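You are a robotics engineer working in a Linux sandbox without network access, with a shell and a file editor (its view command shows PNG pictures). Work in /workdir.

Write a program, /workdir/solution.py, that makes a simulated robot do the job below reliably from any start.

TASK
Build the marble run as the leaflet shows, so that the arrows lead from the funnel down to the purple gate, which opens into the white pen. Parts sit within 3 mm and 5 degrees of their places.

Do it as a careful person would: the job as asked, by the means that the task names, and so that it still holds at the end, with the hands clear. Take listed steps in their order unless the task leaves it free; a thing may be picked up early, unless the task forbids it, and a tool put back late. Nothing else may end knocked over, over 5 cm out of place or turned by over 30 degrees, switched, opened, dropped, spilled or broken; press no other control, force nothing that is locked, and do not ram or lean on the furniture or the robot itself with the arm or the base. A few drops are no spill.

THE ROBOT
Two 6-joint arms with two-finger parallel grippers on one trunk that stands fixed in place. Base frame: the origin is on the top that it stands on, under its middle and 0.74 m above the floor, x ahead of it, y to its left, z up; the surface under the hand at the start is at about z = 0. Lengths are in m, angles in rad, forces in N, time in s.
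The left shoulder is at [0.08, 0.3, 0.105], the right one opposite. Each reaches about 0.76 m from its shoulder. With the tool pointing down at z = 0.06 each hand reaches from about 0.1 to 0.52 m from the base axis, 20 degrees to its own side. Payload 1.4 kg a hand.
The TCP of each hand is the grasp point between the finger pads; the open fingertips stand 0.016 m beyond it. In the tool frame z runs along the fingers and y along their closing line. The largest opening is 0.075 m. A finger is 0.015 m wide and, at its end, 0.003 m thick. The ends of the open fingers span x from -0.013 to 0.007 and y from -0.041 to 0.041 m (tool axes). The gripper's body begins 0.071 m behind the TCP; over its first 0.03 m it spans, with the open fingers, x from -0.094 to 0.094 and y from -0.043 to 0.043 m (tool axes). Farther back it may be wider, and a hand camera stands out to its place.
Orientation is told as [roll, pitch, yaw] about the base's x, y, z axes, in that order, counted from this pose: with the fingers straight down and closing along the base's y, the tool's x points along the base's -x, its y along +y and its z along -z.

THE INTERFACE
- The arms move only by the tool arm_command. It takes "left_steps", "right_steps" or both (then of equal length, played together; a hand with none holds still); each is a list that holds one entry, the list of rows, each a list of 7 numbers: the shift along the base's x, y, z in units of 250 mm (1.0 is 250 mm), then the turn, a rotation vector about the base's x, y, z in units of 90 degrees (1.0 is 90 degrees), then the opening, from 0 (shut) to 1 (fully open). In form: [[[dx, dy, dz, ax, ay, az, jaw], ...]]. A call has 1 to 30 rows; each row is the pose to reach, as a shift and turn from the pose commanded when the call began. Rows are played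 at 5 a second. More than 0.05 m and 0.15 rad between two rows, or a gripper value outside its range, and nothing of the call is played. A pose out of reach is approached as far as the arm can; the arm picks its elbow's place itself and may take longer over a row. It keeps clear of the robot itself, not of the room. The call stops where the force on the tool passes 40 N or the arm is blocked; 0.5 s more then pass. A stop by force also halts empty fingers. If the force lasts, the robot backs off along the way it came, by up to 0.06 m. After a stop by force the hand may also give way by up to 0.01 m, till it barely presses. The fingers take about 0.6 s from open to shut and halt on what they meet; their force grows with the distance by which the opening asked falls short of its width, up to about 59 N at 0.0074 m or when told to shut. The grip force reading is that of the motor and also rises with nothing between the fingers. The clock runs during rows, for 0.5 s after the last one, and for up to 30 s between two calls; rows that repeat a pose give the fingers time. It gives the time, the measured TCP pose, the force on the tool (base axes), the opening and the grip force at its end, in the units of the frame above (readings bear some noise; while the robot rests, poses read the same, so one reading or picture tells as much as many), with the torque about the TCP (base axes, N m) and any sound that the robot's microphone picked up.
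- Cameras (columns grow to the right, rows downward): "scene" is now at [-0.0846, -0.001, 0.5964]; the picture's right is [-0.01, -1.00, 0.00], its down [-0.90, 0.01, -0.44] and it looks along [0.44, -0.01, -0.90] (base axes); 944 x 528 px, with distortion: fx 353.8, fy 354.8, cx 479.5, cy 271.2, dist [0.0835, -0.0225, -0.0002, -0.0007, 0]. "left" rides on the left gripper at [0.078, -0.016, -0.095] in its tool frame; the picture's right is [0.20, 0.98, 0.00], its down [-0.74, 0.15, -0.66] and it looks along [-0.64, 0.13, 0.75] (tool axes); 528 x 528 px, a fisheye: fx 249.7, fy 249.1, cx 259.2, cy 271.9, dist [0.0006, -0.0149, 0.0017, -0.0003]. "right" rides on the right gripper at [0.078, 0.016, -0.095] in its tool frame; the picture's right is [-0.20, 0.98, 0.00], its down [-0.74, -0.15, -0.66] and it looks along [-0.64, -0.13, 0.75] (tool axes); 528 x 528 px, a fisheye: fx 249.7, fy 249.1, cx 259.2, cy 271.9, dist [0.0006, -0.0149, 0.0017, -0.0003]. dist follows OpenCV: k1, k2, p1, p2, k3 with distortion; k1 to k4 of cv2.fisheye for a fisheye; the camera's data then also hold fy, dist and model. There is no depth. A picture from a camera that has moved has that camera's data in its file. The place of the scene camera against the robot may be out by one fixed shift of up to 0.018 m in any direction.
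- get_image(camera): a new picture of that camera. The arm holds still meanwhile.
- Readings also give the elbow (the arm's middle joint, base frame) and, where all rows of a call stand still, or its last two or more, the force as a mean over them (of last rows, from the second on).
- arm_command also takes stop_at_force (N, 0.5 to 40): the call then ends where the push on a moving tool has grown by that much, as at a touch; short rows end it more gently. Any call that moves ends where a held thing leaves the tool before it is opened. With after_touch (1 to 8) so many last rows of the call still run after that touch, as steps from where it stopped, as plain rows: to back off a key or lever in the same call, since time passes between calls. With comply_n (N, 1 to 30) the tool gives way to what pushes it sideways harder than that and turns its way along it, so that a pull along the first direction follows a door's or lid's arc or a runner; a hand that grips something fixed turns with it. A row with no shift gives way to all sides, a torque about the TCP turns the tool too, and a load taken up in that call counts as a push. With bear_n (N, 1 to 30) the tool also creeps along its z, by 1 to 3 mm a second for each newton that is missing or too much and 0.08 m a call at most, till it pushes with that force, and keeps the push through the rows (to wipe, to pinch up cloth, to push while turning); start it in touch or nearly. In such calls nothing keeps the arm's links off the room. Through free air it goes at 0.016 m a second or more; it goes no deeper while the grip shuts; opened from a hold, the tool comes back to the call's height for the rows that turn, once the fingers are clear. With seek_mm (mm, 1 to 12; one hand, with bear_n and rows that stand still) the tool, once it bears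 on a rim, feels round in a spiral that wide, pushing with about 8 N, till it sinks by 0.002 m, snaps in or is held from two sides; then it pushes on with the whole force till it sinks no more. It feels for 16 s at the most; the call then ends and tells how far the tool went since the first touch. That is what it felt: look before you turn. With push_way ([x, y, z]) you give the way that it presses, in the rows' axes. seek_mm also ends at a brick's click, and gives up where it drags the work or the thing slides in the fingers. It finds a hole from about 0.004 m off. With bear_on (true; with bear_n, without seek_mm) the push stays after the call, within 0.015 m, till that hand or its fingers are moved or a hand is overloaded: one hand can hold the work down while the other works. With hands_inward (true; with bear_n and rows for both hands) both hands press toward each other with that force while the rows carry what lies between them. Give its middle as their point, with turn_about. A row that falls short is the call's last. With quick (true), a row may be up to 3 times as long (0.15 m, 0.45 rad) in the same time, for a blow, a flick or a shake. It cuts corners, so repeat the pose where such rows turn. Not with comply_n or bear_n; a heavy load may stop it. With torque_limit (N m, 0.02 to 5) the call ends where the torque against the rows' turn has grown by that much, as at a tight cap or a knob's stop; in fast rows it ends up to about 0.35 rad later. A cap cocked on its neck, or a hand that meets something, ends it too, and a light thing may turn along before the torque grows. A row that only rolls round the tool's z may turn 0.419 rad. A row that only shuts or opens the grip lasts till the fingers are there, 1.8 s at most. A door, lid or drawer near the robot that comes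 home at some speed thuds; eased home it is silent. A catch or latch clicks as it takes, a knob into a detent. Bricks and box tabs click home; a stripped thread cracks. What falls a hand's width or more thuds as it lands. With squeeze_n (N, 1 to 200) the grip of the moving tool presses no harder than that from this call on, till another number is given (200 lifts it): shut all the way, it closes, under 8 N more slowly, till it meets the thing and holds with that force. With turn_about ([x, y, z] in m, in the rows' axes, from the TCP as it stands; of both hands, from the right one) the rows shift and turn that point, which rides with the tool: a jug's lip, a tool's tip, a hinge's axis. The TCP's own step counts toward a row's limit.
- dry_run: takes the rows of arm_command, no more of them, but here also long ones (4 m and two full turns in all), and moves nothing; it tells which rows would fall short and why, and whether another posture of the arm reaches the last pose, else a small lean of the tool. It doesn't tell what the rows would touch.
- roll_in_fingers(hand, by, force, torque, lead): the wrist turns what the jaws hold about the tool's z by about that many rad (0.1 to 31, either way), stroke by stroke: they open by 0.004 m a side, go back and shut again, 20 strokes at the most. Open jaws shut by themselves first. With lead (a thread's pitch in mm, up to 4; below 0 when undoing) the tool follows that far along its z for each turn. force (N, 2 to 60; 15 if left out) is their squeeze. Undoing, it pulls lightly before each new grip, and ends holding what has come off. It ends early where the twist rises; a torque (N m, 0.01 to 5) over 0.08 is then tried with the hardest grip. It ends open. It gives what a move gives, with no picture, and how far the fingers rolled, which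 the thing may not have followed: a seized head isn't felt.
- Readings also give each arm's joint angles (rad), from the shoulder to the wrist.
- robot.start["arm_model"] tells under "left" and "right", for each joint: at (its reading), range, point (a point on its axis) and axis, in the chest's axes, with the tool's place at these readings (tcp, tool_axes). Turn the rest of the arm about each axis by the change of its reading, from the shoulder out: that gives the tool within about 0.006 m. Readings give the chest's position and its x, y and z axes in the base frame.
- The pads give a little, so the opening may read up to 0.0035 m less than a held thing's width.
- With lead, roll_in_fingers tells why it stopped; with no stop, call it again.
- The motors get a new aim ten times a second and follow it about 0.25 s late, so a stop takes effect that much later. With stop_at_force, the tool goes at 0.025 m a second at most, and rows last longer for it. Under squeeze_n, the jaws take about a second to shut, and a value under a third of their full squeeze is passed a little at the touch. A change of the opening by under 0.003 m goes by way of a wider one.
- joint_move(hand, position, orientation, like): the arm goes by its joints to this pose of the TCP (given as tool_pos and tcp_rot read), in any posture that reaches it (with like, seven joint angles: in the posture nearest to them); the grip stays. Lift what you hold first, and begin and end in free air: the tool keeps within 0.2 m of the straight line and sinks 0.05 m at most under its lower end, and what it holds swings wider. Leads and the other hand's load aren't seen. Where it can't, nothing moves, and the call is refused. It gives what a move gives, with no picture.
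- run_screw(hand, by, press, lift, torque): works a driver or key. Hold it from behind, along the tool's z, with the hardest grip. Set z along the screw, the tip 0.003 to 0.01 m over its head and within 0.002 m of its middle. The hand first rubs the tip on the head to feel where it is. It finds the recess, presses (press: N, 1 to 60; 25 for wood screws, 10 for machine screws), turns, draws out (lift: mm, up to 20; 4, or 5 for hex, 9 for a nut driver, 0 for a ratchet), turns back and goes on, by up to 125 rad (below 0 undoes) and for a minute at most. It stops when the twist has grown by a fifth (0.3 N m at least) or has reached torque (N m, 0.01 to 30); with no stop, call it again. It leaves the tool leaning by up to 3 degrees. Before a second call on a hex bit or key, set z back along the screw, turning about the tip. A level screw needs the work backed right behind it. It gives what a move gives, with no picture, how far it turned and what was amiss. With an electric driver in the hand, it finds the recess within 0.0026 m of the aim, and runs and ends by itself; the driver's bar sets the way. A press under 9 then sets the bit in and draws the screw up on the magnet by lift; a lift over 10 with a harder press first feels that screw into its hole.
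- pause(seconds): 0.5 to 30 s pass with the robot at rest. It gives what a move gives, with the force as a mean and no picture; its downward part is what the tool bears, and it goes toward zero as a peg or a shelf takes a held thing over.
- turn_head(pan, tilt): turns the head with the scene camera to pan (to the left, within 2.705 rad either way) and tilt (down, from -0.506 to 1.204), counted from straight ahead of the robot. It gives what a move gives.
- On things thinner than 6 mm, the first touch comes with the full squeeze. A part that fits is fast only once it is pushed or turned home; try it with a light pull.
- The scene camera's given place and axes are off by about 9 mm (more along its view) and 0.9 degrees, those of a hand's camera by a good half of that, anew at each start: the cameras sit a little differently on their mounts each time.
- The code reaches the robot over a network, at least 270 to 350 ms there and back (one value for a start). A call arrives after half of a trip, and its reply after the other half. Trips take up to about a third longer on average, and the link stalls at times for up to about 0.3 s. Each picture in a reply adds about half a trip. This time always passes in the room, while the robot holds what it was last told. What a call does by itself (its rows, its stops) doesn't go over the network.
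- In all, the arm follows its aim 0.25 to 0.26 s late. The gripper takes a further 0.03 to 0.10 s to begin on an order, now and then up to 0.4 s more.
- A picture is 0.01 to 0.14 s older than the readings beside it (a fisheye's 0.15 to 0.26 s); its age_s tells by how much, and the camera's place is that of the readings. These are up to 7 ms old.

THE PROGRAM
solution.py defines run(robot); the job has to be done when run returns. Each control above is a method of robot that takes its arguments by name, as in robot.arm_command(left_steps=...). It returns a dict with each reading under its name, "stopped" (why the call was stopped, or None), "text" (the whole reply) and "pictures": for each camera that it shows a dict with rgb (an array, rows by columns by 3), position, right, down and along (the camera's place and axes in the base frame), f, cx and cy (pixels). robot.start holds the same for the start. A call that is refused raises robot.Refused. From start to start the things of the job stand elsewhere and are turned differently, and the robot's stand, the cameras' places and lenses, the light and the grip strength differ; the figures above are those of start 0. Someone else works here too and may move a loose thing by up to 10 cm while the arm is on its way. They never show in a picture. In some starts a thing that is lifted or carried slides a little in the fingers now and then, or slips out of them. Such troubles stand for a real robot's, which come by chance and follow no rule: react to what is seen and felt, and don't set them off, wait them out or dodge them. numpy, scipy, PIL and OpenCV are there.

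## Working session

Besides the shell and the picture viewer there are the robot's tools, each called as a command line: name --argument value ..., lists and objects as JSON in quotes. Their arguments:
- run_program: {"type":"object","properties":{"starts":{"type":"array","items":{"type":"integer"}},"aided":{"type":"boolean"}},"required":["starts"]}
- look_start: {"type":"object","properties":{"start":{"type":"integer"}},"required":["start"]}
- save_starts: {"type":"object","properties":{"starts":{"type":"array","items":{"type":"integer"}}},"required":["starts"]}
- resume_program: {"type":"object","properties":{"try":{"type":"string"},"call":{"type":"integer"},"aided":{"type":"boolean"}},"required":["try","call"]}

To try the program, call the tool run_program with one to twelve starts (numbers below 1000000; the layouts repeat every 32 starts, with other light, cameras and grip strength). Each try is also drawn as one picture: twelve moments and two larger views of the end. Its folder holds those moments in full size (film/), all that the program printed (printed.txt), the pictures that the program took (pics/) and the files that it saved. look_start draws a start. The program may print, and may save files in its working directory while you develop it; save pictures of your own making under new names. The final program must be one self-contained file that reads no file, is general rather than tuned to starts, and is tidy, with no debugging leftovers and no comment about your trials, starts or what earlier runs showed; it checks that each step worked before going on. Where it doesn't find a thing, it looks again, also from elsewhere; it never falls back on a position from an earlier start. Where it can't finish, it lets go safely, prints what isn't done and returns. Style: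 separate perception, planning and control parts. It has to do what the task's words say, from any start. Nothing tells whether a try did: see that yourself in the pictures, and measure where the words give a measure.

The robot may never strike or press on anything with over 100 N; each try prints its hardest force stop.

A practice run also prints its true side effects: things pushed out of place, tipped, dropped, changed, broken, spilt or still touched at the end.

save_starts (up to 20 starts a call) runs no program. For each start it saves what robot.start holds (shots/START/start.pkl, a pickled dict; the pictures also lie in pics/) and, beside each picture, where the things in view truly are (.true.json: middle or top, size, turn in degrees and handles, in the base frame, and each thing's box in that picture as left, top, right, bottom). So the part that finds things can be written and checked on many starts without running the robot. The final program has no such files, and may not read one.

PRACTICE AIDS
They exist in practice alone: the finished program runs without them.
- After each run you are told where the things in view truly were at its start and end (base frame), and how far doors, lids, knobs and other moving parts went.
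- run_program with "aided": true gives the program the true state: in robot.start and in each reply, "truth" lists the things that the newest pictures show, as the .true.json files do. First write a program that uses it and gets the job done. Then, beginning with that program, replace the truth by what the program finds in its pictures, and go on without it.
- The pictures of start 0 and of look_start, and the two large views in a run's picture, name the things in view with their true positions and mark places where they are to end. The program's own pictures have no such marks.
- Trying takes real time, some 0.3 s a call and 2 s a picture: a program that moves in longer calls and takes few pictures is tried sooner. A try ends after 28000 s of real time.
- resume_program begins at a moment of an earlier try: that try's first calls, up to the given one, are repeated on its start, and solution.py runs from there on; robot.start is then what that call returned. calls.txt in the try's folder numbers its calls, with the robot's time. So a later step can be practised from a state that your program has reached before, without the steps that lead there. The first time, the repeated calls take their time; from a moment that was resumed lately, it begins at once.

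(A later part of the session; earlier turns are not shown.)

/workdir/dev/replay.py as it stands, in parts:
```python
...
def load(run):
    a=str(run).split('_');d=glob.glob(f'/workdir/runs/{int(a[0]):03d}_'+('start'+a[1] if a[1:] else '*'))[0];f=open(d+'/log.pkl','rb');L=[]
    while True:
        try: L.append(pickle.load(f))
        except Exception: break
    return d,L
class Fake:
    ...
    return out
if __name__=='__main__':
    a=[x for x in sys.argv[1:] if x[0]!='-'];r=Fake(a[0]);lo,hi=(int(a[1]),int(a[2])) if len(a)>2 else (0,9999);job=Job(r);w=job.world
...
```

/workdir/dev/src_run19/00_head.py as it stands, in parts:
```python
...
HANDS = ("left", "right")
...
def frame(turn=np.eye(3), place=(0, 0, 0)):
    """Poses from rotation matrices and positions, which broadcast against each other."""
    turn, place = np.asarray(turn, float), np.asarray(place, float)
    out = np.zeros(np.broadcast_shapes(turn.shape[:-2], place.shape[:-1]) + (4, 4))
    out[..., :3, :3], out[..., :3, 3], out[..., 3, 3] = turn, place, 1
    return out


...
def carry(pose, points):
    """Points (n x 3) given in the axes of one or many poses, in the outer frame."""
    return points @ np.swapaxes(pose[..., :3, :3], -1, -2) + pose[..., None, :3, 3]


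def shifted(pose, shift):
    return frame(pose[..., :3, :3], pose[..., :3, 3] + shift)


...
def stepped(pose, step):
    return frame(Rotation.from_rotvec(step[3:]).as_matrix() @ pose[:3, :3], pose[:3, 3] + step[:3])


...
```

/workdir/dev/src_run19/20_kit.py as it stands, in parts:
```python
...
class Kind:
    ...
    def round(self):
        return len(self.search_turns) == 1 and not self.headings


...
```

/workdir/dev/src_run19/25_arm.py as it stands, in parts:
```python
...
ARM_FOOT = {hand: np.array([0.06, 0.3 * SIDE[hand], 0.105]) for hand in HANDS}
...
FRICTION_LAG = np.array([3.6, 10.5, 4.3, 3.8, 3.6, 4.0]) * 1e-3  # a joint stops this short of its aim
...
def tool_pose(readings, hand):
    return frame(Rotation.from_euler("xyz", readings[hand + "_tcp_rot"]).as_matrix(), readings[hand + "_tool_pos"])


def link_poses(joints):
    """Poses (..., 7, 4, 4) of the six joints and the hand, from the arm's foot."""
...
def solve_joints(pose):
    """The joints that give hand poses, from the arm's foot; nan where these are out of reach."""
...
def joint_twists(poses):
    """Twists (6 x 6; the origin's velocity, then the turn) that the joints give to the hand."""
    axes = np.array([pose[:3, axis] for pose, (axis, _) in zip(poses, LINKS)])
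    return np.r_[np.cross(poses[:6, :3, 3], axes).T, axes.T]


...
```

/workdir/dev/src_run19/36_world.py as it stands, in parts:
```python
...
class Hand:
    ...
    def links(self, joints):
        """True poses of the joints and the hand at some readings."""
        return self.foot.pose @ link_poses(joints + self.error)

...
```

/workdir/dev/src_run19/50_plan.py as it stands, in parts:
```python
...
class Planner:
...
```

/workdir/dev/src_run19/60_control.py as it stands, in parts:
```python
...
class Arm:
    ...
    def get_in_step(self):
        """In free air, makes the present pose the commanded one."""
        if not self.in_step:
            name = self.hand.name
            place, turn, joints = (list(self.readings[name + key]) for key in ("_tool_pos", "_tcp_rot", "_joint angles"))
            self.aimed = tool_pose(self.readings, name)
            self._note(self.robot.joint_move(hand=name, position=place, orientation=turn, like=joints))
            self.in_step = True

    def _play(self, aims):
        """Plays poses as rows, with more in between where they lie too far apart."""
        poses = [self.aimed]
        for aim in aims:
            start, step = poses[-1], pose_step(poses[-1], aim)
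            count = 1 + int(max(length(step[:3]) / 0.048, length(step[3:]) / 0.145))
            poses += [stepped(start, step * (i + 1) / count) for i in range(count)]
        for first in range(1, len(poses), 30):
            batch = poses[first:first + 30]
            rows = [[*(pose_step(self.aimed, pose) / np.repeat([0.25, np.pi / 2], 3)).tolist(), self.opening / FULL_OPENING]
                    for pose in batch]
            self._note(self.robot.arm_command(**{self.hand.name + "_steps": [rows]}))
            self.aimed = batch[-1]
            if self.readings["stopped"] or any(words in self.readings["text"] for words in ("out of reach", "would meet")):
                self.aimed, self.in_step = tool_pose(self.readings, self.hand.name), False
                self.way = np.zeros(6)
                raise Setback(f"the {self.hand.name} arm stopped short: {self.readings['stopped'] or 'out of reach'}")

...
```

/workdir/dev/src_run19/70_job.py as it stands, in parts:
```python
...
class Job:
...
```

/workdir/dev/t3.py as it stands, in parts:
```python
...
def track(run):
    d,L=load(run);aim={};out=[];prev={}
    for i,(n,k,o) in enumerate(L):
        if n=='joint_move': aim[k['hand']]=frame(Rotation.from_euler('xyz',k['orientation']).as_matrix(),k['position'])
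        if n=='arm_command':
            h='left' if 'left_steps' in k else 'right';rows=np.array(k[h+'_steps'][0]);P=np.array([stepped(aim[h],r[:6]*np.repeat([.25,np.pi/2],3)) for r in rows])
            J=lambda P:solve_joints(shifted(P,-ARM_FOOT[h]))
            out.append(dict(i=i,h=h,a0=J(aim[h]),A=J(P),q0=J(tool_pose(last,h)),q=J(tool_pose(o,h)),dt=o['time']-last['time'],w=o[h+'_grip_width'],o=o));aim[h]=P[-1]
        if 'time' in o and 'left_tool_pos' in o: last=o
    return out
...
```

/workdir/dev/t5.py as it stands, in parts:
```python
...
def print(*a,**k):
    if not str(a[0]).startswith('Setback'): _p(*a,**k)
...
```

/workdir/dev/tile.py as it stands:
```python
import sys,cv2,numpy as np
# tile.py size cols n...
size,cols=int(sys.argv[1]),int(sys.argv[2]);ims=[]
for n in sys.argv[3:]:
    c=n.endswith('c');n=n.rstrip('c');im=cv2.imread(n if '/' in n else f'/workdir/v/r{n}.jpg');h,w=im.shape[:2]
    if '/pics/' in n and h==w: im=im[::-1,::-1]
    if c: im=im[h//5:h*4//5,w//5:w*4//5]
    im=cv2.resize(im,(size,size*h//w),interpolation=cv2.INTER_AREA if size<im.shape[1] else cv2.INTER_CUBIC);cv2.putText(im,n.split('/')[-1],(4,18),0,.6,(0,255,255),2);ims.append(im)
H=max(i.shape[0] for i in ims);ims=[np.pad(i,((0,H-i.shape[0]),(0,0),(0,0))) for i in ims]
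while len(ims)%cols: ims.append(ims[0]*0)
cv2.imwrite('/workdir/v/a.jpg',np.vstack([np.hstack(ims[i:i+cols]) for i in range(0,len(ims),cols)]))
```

View /workdir/v/a.jpg

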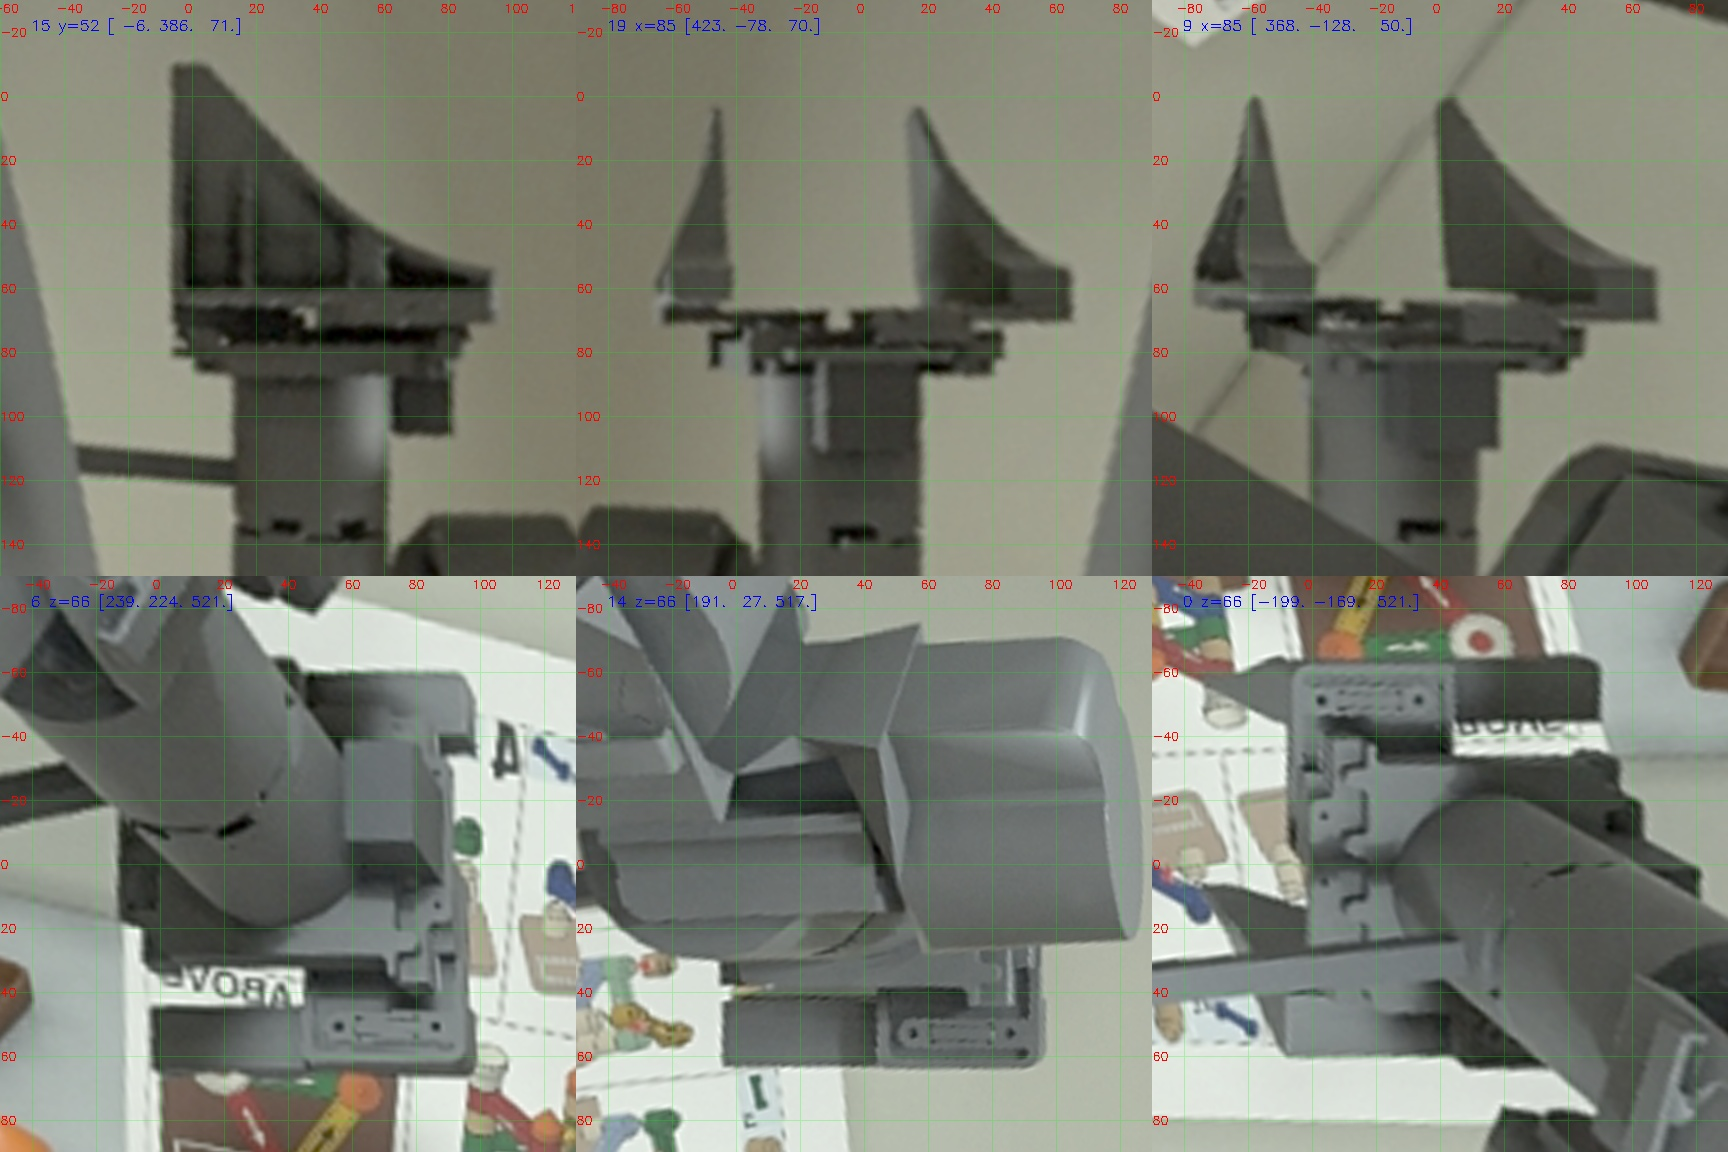

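View /workdir/v/b.jpg

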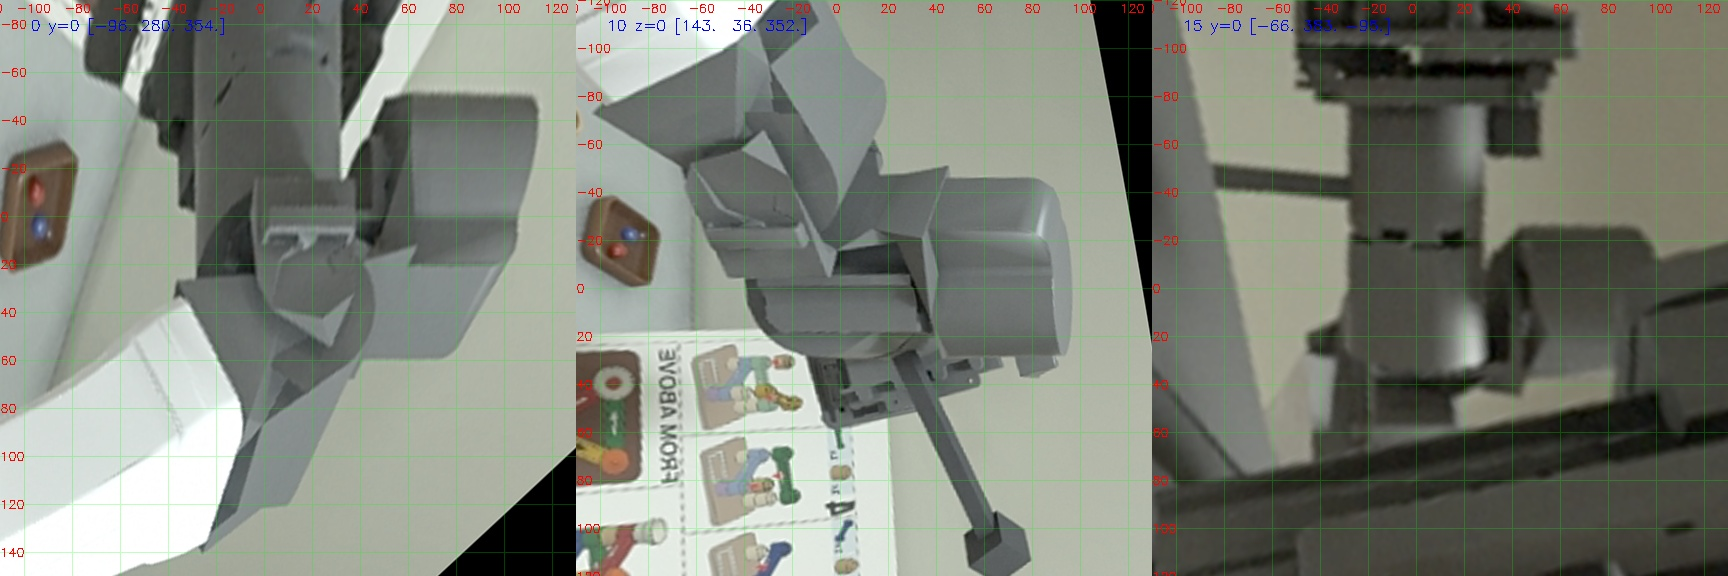

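```bash
cd /workdir/dev; python3 t5.py 19_15 0 999 > /tmp/15.txt 2>&1 & python3 t5.py 19_4 0 999 > /tmp/4.txt 2>&1; wait; grep -B9 -A3 SETBACK /tmp/15.txt | grep -v ^Setback | cut -c1-190
```

```text
152 l take/advance 18 P [434.7 622.   79.2] F [0. 0. 1.] q  w57.6  
153   look take/advance gre:0.91/327[-3.1 -1.1 -0.6]-0 roo:0.88/69[-3.4 -0.7 -0.8]-62
154 l take/advance 2 P [432.9 621.8  77.4] F [2. 0. 0.] q  w57.6  
155 l take/advance 6 P [442.1 646.4  22.2] F [-3. -3.  0.] q  w57.6  
156 l take/advance 2 P [442.3 646.   22.1] F [-3. -2. -1.] q  w57.6  
157 l take/advance 2 P [443.  646.2  22.4] F [-4. -2. -1.] q  w57.6  
158 l set_opening/take 1 P [444.8 646.5  23.2] F [-2. -1.  0.] q  w27.3  
159 l take/advance 5 P [442.  643.6  68.6] F [ 0. -0. -3.] q  w27.3  
160   look check_load/take gre:0.78/224[-2.2 -0.8  0. ]-0 roo:0.90/73[-3.4 -0.7 -0.8]-62
161 SETBACK the left arm stopped short: stopped in row 7 (left hand): the held thing left the tool; the commanded pose is now the measured one
161 l bring/seat 19 P [488.5 463.8 130.1] F [-6. -2. -3.] q  w0.2 stopped in row 7 (left hand): the held thing left the tool; the commanded pose is now the measured one 
162 l park/withdraw 16 P [310.5 296.3 589.4] F [ 0. -2. -0.] q  w0.2  
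--
330 r take/advance 2 P [124.3 -10.   63.2] F [ 0. -1.  2.] q  w58.0  
331 r take/advance 2 P [124.2  -9.9  63.2] F [ 1. -0.  1.] q  w58.0  
332 r take/advance 2 P [124.2  -9.9  63.2] F [-0. -0.  1.] q  w58.0  
333   look take/advance red:0.83/248[-1.6 -0.7 -0.6]0 tub:0.89/37[-2.2 -0.1 -0.3]135
334 r take/advance 2 P [123.8  -9.9  63.1] F [-0. -2.  0.] q  w58.0  
335 r take/advance 2 P [123.2  -9.8  62.3] F [2. 0. 1.] q  w58.0  
336 r take/advance 6 P [121.   29.7  17.9] F [-0. -2. -0.] q  w58.0  
337 r take/advance 2 P [121.6  32.1  20.4] F [ 1.  1. -1.] q  w58.0  
338 r take/advance 2 P [121.5  32.3  18.6] F [-0. -3. -1.] q  w58.0  
338 SETBACK the fingers did not get around the red chute
339 r back_off/withdraw 6 P [123.6  -7.4  62.3] F [-0.  1.  0.] q  w58.0  
340 r park/withdraw 20 P [ 320.6 -298.5  585.2] F [-0. -0.  0.] q  w58.0  
341   scene 17 
341 MOVE right red chute [120.   37.9  -0. ] -> red chute on B-C in storey 5 tilt 45 cost 8.3
342 r take/advance 19 P [122.2  -9.   68.1] F [ 0. -0.  2.] q  w58.0  
343   look take/advance red:0.86/254[-1.7 -1.  -0.6]0 tub:0.86/38[-2.2 -0.1 -0.3]135
344 r take/advance 2 P [121.3  -8.9  63.4] F [-0. -1.  1.] q  w58.0  
345 r take/advance 5 P [118.8  30.5  15.9] F [-0. -3.  1.] q  w58.0  
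346 r take/advance 2 P [119.1  31.9  17.5] F [ 0. -1. -3.] q  w58.0  
347 r take/advance 2 P [119.2  32.1  17.7] F [ 0. -0. -2.] q  w58.0  
347 SETBACK the fingers did not get around the red chute
348 r back_off/withdraw 6 P [121.1 -10.4  57.7] F [-0.  1. -3.] q  w58.0  
349 r park/withdraw 20 P [ 320.4 -298.6  584.5] F [ 0.  3. -3.] q  w58.0  
--
420   scene 17 
420 MOVE right funnel [ 416.  -254.5   -0. ] -> funnel on B in storey 6 tilt 50 cost 1.4
421 r set_opening/take 1 P [ 308.8 -296.9  589.1] F [-1. -0. -3.] q  w75.1  
422 r take/advance 15 P [ 369.6 -254.6   77.7] F [3. 1. 1.] q  w75.1  
423   look take/advance fun:0.71/196[-0.5 -0.3  0. ]169 roo:0.92/12[-1.6  0.2 -0.7]-66
424 r take/advance 2 P [ 369.2 -255.1   76.7] F [2. 0. 0.] q  w75.1  
425 r take/advance 5 P [ 411.4 -256.8   30.3] F [-3. -0.  1.] q  w75.1  
426 r take/advance 2 P [ 412.1 -255.7   31.1] F [-0. -2. -2.] q  w75.1  
427 r take/advance 2 P [ 412.4 -255.6   31.4] F [ 0. -1. -1.] q  w75.1  
427 SETBACK the fingers did not get around the funnel
428 r back_off/withdraw 6 P [ 371.2 -257.2   71.6] F [ 1. -1.  1.] q  w75.1  
429 r park/withdraw 15 P [ 317.9 -297.3  584.7] F [ 0.  1. -3.] q  w75.1  
```

```bash
cd /workdir/dev; grep -B9 -A3 SETBACK /tmp/4.txt | grep -v ^Setback | cut -c1-190; cat > tt.py <<'E'
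"""tt.py RUN name lo hi: truth of a thing over calls"""
from replay import *
d,L=load(sys.argv[1]);last={}
for i,(n,k,o) in enumerate(L):
    if not int(sys.argv[3])<=i<=int(sys.argv[4]): continue
    for t in o.get('truth') or []:
        if sys.argv[2] in t['name']:
            c=tuple(t['centre'])+(t['yaw'],t['tilt'])
            if c not in last: print(i,n[:3],t['name'],*c, o.get('time'));last[c]=1
E
python3 tt.py 19_15 green 150 175; python3 - <<'E'
from replay import *
d,L=load('19_15');print(L[161][2]['text'][-500:])
E
```

```text
378   look check_seat/seat fun:0.89/218[ 1.5  4.7 -0.5]3 red:0.88/147[ 0.9  5.2 -1.3]1
379 l park/withdraw 11 P [316.2 306.6 578.1] F [ 0. -1. -2.] q  w74.7  
380   scene 17 tub:0.22/6
380 MOVE left roof [248.6 591.7   0. ] -> roof on A in storey 6 tilt 40 cost 0.6
381 l take/advance 18 P [227.3 556.2  64.5] F [ 1. -0.  1.] q  w74.7  
382   look take/advance roo:0.93/87[-4.   4.  -0.7]68
383 l take/advance 6 P [244.1 585.6  15.5] F [-2. -2.  2.] q  w74.7  
384 l take/advance 2 P [244.  585.5  15.4] F [-0. -2. -0.] q  w74.7  
385 l take/advance 2 P [244.1 585.7  15.5] F [-1. -3.  0.] q  w74.7  
385 SETBACK the fingers did not get around the roof
386 l back_off/withdraw 5 P [223.8 552.   60.6] F [ 0.  1. -2.] q  w74.7  
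387 l park/withdraw 18 P [316.4 307.7 582.4] F [-0.  2. -2.] q  w74.7  
150 get green chute 0.449 0.651 0.025 -116.0 0 None
159 arm green chute 0.445 0.647 0.069 -116.0 2 312.1
161 arm green chute 0.463 0.603 0.025 -101.0 0 315.1
2, -1.5]
right_ft_torque: [0.03, -0.01, 0.04]
right_grip_width: 0.0586
right_grasp_force: 0.1
right_joint angles: [-0.009, -0.367, 0.0, 0.939, 0.81, 1.56, -0.003]
right_elbow: [-0.016, -0.3003, 0.3492]
left joints allow a turn about the tool's z of: [2.443, -1.571]
chest position: [0.0, 0.0002, 0.1048]
chest axes: [[1.0, 0.0, 0.0], [0.0, 1.0, 0.0], [0.0, 0.0, 1.0]]
head pan, tilt: [-0.002, 1.0]
stopped in row 7 (left hand): the held thing left the tool; the commanded pose is now the measured one
```

```bash
cd /workdir/dev; cat > an10.py <<'E'
from replay import *
def series(run):
    d,L=load(run);aim={};prev={h:solve_joints(shifted(tool_pose(L[0][2],h),-ARM_FOOT[h])) for h in HANDS};out=[]
    for i,(n,k,o) in enumerate(L):
        if n=='joint_move': aim[k['hand']]=frame(Rotation.from_euler('xyz',k['orientation']).as_matrix(),k['position'])
        if n=='arm_command':
            h='left' if 'left_steps' in k else 'right';rows=np.array(k[h+'_steps'][0]);P=[stepped(aim[h],r[:6]*np.repeat([.25,np.pi/2],3)) for r in rows]
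            Q=solve_joints(shifted(np.array([aim[h]]+P),-ARM_FOOT[h]));aim[h]=P[-1];q=solve_joints(shifted(tool_pose(o,h),-ARM_FOOT[h]))
            if o['stopped']: aim[h]=tool_pose(o,h)
            else: out.append(dict(i=i,h=h,Q=Q,q=q,q0=prev[h],w=o[h+'_grip_width']))
            prev[h]=q
    return out
def grav(q):
    P=link_poses(q);T=joint_twists(P);c=carry(P[-1],np.array([[.044,0,.09]]))[0];F=np.array([0,0,-1.]);return T.T@np.r_[F,np.cross(c,F)]
if __name__=='__main__':
  import matplotlib
E
python3 -c "import matplotlib" ; cat > an11.py <<'E'
from an10 import *
E
sed -i '/^if __name__/,$d' an10.py; cat >> an11.py <<'E'
for run in ('19_15','19_4','19_24','19_8','19_1'):
  S=series(run)
  for h in HANDS:
    s=[x for x in S if x['h']==h];print(run,h,len(s))
    for j in range(6):
        r=[x for x in s if abs(x['q'][j]-x['q0'][j])>.02 and np.sign(x['Q'][-1,j]-x['Q'][max(-4,-len(x['Q'])),j])==np.sign(x['q'][j]-x['q0'][j])]
        e=np.array([x['Q'][-1,j]-x['q'][j] for x in r])*1e3;sg=np.array([np.sign(x['q'][j]-x['q0'][j]) for x in r]);g=np.array([grav(x['q'])[j] for x in r]);g=g/(np.abs(g).max()+1e-9)
        A=np.c_[sg,np.ones(len(r)),g,sg*np.abs(g)];c=np.linalg.lstsq(A,e,rcond=None)[0];print('   ',j,len(r),c.round(1),'res',np.std(e-A@c).round(1),'now',np.sqrt(np.mean((e-sg*FRICTION_LAG[j]*1e3)**2)).round(1))
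E
python3 an11.py
```

```text
19_15 left 227
    0 66 [0.9 1.7 0.  0. ] res 12.1 now 12.4
    1 96 [-4.4  2.6 -6.5 27.1] res 6.1 now 8.5
    2 115 [ 5.8  4.3 -9.4  4.2] res 10.6 now 11.9
    3 114 [ 5.8 -1.7  2.7  0.7] res 6.4 now 6.8
    4 46 [ 3.7 -3.9 -7.   1.3] res 9.8 now 10.8
    5 58 [ 5.30e+00  7.00e-01 -5.79e+07  2.41e+08] res 4.9 now 5.4
19_15 right 107
    0 33 [5.2 3.5 0.  0. ] res 8.5 now 9.3
    1 45 [ -4.5   5.8 -11.2  21.6] res 7.0 now 9.5
    2 46 [ 10.4 -14.2   6.3   3. ] res 9.4 now 14.8
    3 53 [ 6.6  0.4 10.7  2.4] res 7.7 now 10.9
    4 28 [ 3.7 -6.1 -8.9  2.2] res 6.8 now 8.8
    5 34 [ 5.10e+00 -4.10e+00 -6.06e+06 -1.29e+08] res 4.3 now 5.8
19_4 left 256
    0 84 [3.8 0.8 0.  0. ] res 3.5 now 3.6
    1 117 [-3.  -0.  -3.4 23.2] res 3.7 now 5.8
    2 142 [ -9.5   9.3 -11.4  22.3] res 5.4 now 7.0
    3 140 [ 5.5 -1.7 -0.7  2.8] res 4.1 now 5.8
    4 57 [ 3.  -2.  22.9 31.6] res 4.6 now 5.5
    5 70 [       6.6       -0.7   281265.7 20550477.4] res 3.1 now 4.1
19_4 right 23
    0 11 [ 11.8 -10.1   0.    0. ] res 16.3 now 19.7
    1 12 [-2.7  1.5 -3.4 16.5] res 2.9 now 5.7
    2 12 [ -0.5  13.6 -16.3  12.2] res 5.5 now 7.7
    3 13 [ 8.4 -1.6 -5.1 -8.9] res 3.1 now 4.3
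    4 8 [   6.3    1.1 -813.2 -810. ] res 5.4 now 96.1
    5 9 [ 3.30e+00  1.00e-01  6.32e+09 -6.00e+09] res 2.4 now 28.9
19_24 left 176
    0 77 [ 2.  -1.4  0.   0. ] res 9.4 now 9.7
    1 78 [-4.6 -1.1 -0.9 22.5] res 6.0 now 8.4
    2 97 [-10.1  11.4 -14.9  21.2] res 9.9 now 10.6
    3 92 [ 7.7  0.2 -3.8 -4.7] res 5.5 now 6.3
    4 59 [-1.3  0.9  4.8 21.7] res 9.0 now 10.3
    5 65 [ 5.70e+00  3.00e-01 -1.27e+08 -3.25e+05] res 5.4 now 5.8
19_24 right 161
    0 74 [1.1 1.8 0.  0. ] res 10.0 now 10.5
    1 74 [-4.7 -0.1 -1.5 23.6] res 7.4 now 9.4
    2 86 [ -2.   18.1 -24.4  12. ] res 11.3 now 11.9
    3 84 [ 8.8 -2.2 -0.7 -4. ] res 7.6 now 8.7
    4 47 [ 1.6 -0.9  5.7 20.1] res 9.6 now 10.4
    5 59 [ 5.30e+00 -2.00e-01 -9.53e+07 -1.29e+08] res 4.8 now 5.1
19_8 left 152
    0 44 [4.6 0.7 0.  0. ] res 5.0 now 5.1
    1 69 [-2.8  4.7 -8.6 23.2] res 3.2 now 6.9
    2 81 [-6.7 -5.7  3.5 18.9] res 6.5 now 8.7
    3 81 [ 8.3 -0.8  1.4 -3. ] res 4.7 now 5.6
    4 31 [ 2.  -1.9  2.2 12. ] res 6.7 now 7.4
    5 39 [       6.7        0.5 32241228.8 14671135.6] res 2.7 now 4.1
19_8 right 109
    0 34 [ 3.2 -0.5  0.   0. ] res 4.0 now 4.1
    1 44 [-2.   4.8 -9.2 20.1] res 3.0 now 6.0
    2 63 [-11.5   1.4  -3.   26.3] res 5.4 now 7.7
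    3 58 [ 8.4 -1.7 -0.5 -0.6] res 4.6 now 6.8
    4 26 [ 5.   0.1 -3.3  1.6] res 4.8 now 5.6
    5 37 [       6.3        1.2 -1352843.5 77231864.4] res 3.2 now 4.3
19_1 left 266
    0 91 [ 2.9 -1.3  0.   0. ] res 5.5 now 5.7
    1 123 [-3.4  2.8 -9.3 23.6] res 3.7 now 6.5
    2 153 [-1.5  2.5 -4.8 11.8] res 5.3 now 6.6
    3 148 [ 8.2  0.2 -2.5 -0.8] res 5.1 now 6.8
    4 61 [ 3.9  2.1 -6.1  6.2] res 6.1 now 7.2
    5 79 [5.90e+00 5.00e-01 2.02e+06 1.35e+08] res 3.7 now 4.4
19_1 right 24
    0 12 [11.3 -9.2  0.   0. ] res 16.6 now 19.9
    1 13 [-7.3 -4.5  1.3 24.3] res 1.9 now 6.8
    2 15 [-34.7 -20.2  22.3  50.4] res 6.8 now 9.0
    3 15 [ 5.  -0.8  2.2  6.8] res 2.6 now 4.7
    4 8 [   11.7   -12.5 -1168.  -1162.9] res 28.4 now 83.4
    5 10 [ 9.00e+00  4.90e+00  3.73e+09 -3.75e+09] res 7.4 now 19.5Traceback (most recent call last):
  File "<string>", line 1, in <module>
    import matplotlib
ModuleNotFoundError: No module named 'matplotlib'
```

```bash
cd /workdir/dev; cat > an12.py <<'E'
from an10 import *
np.set_printoptions(precision=0)
S=series(sys.argv[1])
for x in S:
    if int(sys.argv[2])<=x['i']<=int(sys.argv[3]): print(x['i'],x['h'][0],len(x['Q'])-1,'e',(x['Q'][-1]-x['q'])*1e3,'moved',(x['q']-x['q0'])*1e3,'cmd',(x['Q'][-1]-x['Q'][0])*1e3)
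E
python3 an12.py 19_15 326 349;python3 an12.py 19_15 421 429; python3 an12.py 19_4 379 387
```

```text
327 r 1 e [  4.   8. -19.  12.  -6.  -0.] moved [ -1.   2. -13.   3.   2.  -1.] cmd [0. 0. 0. 0. 0. 0.]
328 r 19 e [22. 15. -8. -3. -6. -4.] moved [1271.  -27. 1570. -569.  203.  217.] cmd [1289.  -20. 1581. -584.  203.  213.]
330 r 2 e [ 21.  13. -13.   5. -10. -12.] moved [ 0. 25.  0. -1.  2.  4.] cmd [-1. 24. -5.  7. -3. -4.]
331 r 2 e [ 20.  13. -13.   6. -10. -12.] moved [ 0.  0.  0. -1. -0. -0.] cmd [-0. -0. -0.  0. -0.  0.]
332 r 2 e [ 20.  13. -14.   6. -10. -12.] moved [ 0.  0.  0. -0.  0.  0.] cmd [-0. -0. -0.  0. -0.  0.]
334 r 2 e [ 19.  14. -13.   5.  -8. -11.] moved [ 1.  0.  0.  0. -2. -0.] cmd [-1.  1.  1. -1.  0.  0.]
335 r 2 e [ 17.  10. -13.   4. -10. -12.] moved [ 2.  4. -1.  0.  1.  1.] cmd [ 0. -0. -0.  0. -0.  0.]
336 r 6 e [ 13.  10. -16. -11. -14. -16.] moved [  56.  271.   -8. -261.  -32.  -34.] cmd [  52.  271.  -11. -276.  -36.  -39.]
337 r 2 e [ 12.  -6. -18.   1. -10. -10.] moved [  1.  -5.   1. -12.  -4.  -6.] cmd [  0. -21.  -1.   0.  -0.   0.]
338 r 2 e [ 11.   5. -12.   5.  -9. -11.] moved [ 1. 10. -6.  5. -1.  0.] cmd [ 0. 21. -0.  8. -0.  0.]
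339 r 6 e [  2. -17.  -1.  13.  -0.  -0.] moved [ -64. -267.    7.  262.   42.   46.] cmd [ -73. -288.   18.  271.   51.   57.]
340 r 20 e [ 14.   7. -34.  31. -21.  -3.] moved [-1280.    11. -1549.   564.  -201.  -233.] cmd [-1267.    34. -1583.   582.  -222.  -235.]
342 r 19 e [11.  8. -2. -5. -5. -2.] moved [1287.  -41. 1551. -555.  198.  225.] cmd [1284.  -40. 1583. -591.  214.  226.]
344 r 2 e [ 11.   8.  -7.  -6. -10.  -6.] moved [ 4. 23. -1. -1. -2. -4.] cmd [ 4. 23. -6. -2. -6. -8.]
345 r 5 e [  5.   3. -20.   2. -11. -10.] moved [  58.  278.    1. -277.  -35.  -35.] cmd [  52.  272.  -11. -269.  -36.  -39.]
346 r 2 e [  6. -17. -17.  12. -10.  -6.] moved [-1. -2. -3. -2. -1. -4.] cmd [  0. -22.  -1.   8.  -0.   0.]
347 r 2 e [  5. -17. -16.  11. -10.  -6.] moved [ 0. -0. -1.  1. -0. -0.] cmd [ 0. -0. -0.  0. -0.  0.]
348 r 6 e [  3. -19.  -9.  11.   0.   5.] moved [ -65. -267.   16.  265.   42.   42.] cmd [ -67. -268.   23.  266.   52.   53.]
349 r 20 e [  2.  10. -38.  29.  -5.  -7.] moved [-1272.     7. -1559.   570.  -218.  -221.] cmd [-1273.    35. -1588.   588.  -223.  -232.]
421 r 1 e [-12.   2. -11.   8.  11.   0.] moved [-3.  5. -8.  1. -1.  0.] cmd [0. 0. 0. 0. 0. 0.]
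422 r 15 e [ -2. -17.  10.   2.  -5.  -2.] moved [ 199.  -18. 1585. -675. -137. -101.] cmd [ 209.  -38. 1606. -681. -153. -103.]
424 r 2 e [  2. -14.   5.  13.  -5.  -3.] moved [-0.  0.  5. -6.  0.  0.] cmd [ 4.  4.  0.  5. -0. -0.]
425 r 5 e [  8.  -4. -18.  12.  -9.  -0.] moved [ -45.  300.  -20. -264.   34.   26.] cmd [ -39.  310.  -43. -265.   31.   28.]
426 r 2 e [ 10. -25. -17.  23. -12.  -9.] moved [ 9. -1. -1. -3. -6. -1.] cmd [ 11. -22.   0.   8.  -9. -10.]
427 r 2 e [  9. -24. -18.  26. -11.  -9.] moved [ 0. -0.  1. -3. -0. -0.] cmd [-0. -0.  0.  0. -0. -0.]
428 r 6 e [ 12. -19.   6.  27. -16. -16.] moved [  19. -285.   35.  236.   -8.   -7.] cmd [  21. -280.   59.  237.  -13.  -14.]
429 r 15 e [-13.   8. -29.  23.  15.   1.] moved [ -182.    20. -1597.   707.   113.    82.] cmd [ -207.    47. -1631.   703.   144.   100.]
379 l 11 e [  2.   1. -14.  -9.  -2.  -9.] moved [ 243. -193. -428. -425.  -13.  -45.] cmd [ 247. -184. -430. -439.  -20.  -61.]
381 l 18 e [  4.   9.   7. -11.   0.   7.] moved [ 993.   55. 1489. -527.    6.    5.] cmd [ 995.   64. 1510. -528.    8.   20.]
383 l 6 e [  5.  15. -12. -17.  -6.  -5.] moved [  11.  247.   12. -246.   -8.   -5.] cmd [  11.  253.   -7. -252.  -13.  -17.]
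384 l 2 e [  5.  15. -12. -16.  -6.  -6.] moved [-1.  0. -0. -0.  0.  0.] cmd [-0.  0. -1.  0. -0. -0.]
385 l 2 e [  5.  15. -12. -17.  -6.  -6.] moved [-0.  0. -1.  0.  0.  0.] cmd [-0.  0. -0.  0. -0. -0.]
386 l 5 e [ -4. -11.  -7.  -0.   3.   9.] moved [ -12. -251.   -3.  261.    7.    4.] cmd [ -22. -277.    1.  278.   17.   18.]
387 l 18 e [-13.  -2.  -8.  10.  10.  -5.] moved [ -984.   -48. -1502.   500.   -18.    -7.] cmd [ -992.   -40. -1504.   510.   -11.   -21.]
```

```bash
cd /workdir/dev; cat > an11.py <<'E'
from an10 import *
np.set_printoptions(precision=1)
for run in ('19_15','19_4','19_24','19_8','19_1','19_9','19_23'):
  S=series(run)
  for h in HANDS:
    s=[x for x in S if x['h']==h and (run!='19_15' or x['i']>161)]
    if len(s)<50: continue
    A=[];b=[];J=[]
    for x in s:
        P=link_poses(x['q']);T=joint_twists(P);T[:3]+=np.cross(T[3:].T,P[-1,:3,3]).T;T[3:]=P[-1,:3,:3].T@T[3:];Ji=np.linalg.inv(T);g=np.abs(grav(x['q']))
        n=len(x['Q'])-1
        if n>12: continue
        for j in range(6):
            m=x['q'][j]-x['q0'][j]
            if abs(m)>.004 and np.sign(x['Q'][-1,j]-x['Q'][max(-3,-n-1),j])==np.sign(m):
                a=np.zeros(15);a[j]=np.sign(m);a[9:]=Ji[j]
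                if j in(1,2,3): a[5+j]=np.sign(m)*g[j]
                A.append(a);b.append((x['Q'][-1,j]-x['q'][j])*1e3);J.append(j)
    A,b,J=map(np.array,(A,b,J));c=np.linalg.lstsq(A,b,rcond=None)[0];r=b-A@c
    print(run,h[0],'lag',c[:6],'per m',c[6:9],'off',c[9:],'res',np.array([r[J==j].std() for j in range(6)]))
E
python3 an11.py
```

```text
19_15 l lag [  4.1   2.4 -11.3   5.3   5.9   4.8] per m [24.5 78.3 27.7] off [ 0.1  0.5 -0.2  0.9  0.   1.2] res [4.9 6.8 9.9 5.6 5.1 4.4]
19_15 r lag [  3.7   4.3 -25.5   3.8   4.9   5.5] per m [ 22.  116.8  14. ] off [-1.3  0.6  1.6 -2.5 -0.1 -0.2] res [4.4 7.2 8.  6.  3.3 4.7]
19_4 l lag [  2.1  -1.7 -11.2   6.5   4.4   5.1] per m [38.7 77.8  0.2] off [ 0.   0.3 -0.2  0.4 -0.9  0.3] res [3.  4.7 6.9 4.9 4.8 3.1]
19_24 l lag [  2.1  -0.6 -17.4   8.1   1.7   3. ] per m [ 34.   96.8 -57.4] off [ 0.1 -0.2  0.   0.4 -0.8 -0.6] res [ 8.3  6.3 10.8  6.   8.7  6.3]
19_24 r lag [ 2.5 -6.3 -3.2 11.4  6.   2.4] per m [ 55.1  45.5 -82.6] off [ 0.3  0.2 -0.1  0.2 -1.2 -0.7] res [ 8.5  7.7 11.6  7.3 15.3  5.4]
19_8 l lag [ 3.6 -1.9  0.6  8.2  6.3  6.1] per m [ 42.2  34.7 -23.9] off [-0.1  0.4  0.2  0.3  0.1  1.2] res [2.2 5.  9.1 5.2 3.2 3.6]
19_8 r lag [ 3.1 -0.   1.   8.3  5.7  4.4] per m [36.5 33.3  2.5] off [-0.  -0.3  0.   0.1 -0.8  0.8] res [2.7 5.4 7.5 5.4 3.8 3.5]
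19_1 l lag [ 3.   1.  -5.5  8.1  3.5  5.3] per m [29.5 55.5 -6.9] off [-0.2 -0.5  0.6 -0.4 -1.8 -0.4] res [3.8 5.5 7.1 5.7 6.  3.3]
19_9 l lag [  2.7   0.9 -10.4   6.4   6.2   6.1] per m [30.7 72.9 33.5] off [-0.3  0.2 -0.2  0.9  0.9  0.1] res [3.7 4.3 7.2 8.9 5.5 4.2]
19_9 r lag [ 0.8  2.5 -8.   9.1  0.7  4.2] per m [ 28.8  59.5 -56.9] off [ 0.7 -0.4 -0.1  0.9  0.  -2.9] res [5.  4.7 5.9 5.9 8.7 4.9]
19_23 l lag [3.4 1.5 2.4 9.4 3.3 3.7] per m [ 32.3  20.1 -56.5] off [ 0.2 -0.3  0.4  0.1 -2.4  0.8] res [4.1 5.3 8.5 4.4 5.4 2.9]
19_23 r lag [  3.   -1.3 -18.3   8.7   4.4   4.2] per m [ 40.6  98.  -14.4] off [-0.2 -0.5  0.3 -0.2 -1.7 -0.6] res [4.4 5.9 8.  6.1 5.5 4.5]
```

```bash
cd /workdir/dev; python3 replay.py 19_11 57 84 -d 2>&1 | cut -c1-200; python3 tile.py 640 2 ../v/r11.jpg ../v/r15.jpg ../v/r19.jpg ../v/r56.jpg
```

```text
59 s run  | n 13 err [ 4.5 -0.2 -0.5] 
61 r take tub:0.96[ 3.6 -0.8 -0.6] tub:0.99[ 3.8 -0.2 -0.6] | n 5 err [ 3.8 -0.6 -0.5] 
68 r take tub:0.78[ 4.  -0.2 -0.8] tub:0.99[ 3.9 -0.2 -0.6] | n 5 err [ 3.8 -0.4 -0.5] weak boa:0.52
70 r bring tub:0.79[ 5.  -1.  -0.6] boa:0.84[ 4.5 -1.2  0. ]0 | n 6 err [ 4.8 -0.5 -0.4] 
72 r lower_on tub:0.78[ 4.9 -0.6 -0.3] boa:0.70[ 4.5 -1.2  0. ]0 | n 6 err [ 4.8 -0.4 -0.4] 
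76 r lower_on tub:0.79[ 4.5 -0.  -1.1] boa:0.92[ 4.5 -1.2  0. ]0 | n 6 err [ 4.7 -0.3 -0.5] 
80 r check_sea tub:0.95[ 4.1  0.1 -1.1] boa:0.90[ 4.2 -1.1  0. ]-0 | n 7 err [ 4.4 -0.2 -0.5] 
82 s run  | n 13 err [ 4.5 -0.3 -0.5] 
84 r take tub:0.94[ 3.9 -0.3 -0.6] gat:0.56[10.9  0.3 -0.6]164 | n 9 err [ 4.8 -0.3 -0.5] 
done
```

```bash
cd /workdir/dev; cat > t8.py <<'E'
from replay import *
r=Fake('19_11');job=Job(r);w=job.world
v=Planner.vantage;ro=Planner.route
def v2(self,hand,point,*a):
    q=v(self,hand,point,*a)
    if r.i>55: print(r.i,'vantage',hand.name,point,q, None if q is None else hand.links(q)[-1,:3,3])
    return q
def ro2(self,hand,goal,*a):
    p=ro(self,hand,goal,*a)
    if r.i>55: print(r.i,'route',p is not None)
    if r.i>58: raise End
    return p
Planner.vantage=v2;Planner.route=ro2
try: job.run()
except End: pass
E
python3 t8.py
```

```text
56 route True
57 vantage right [ 0.16 -0.33  0.02] None None
59 route True
```

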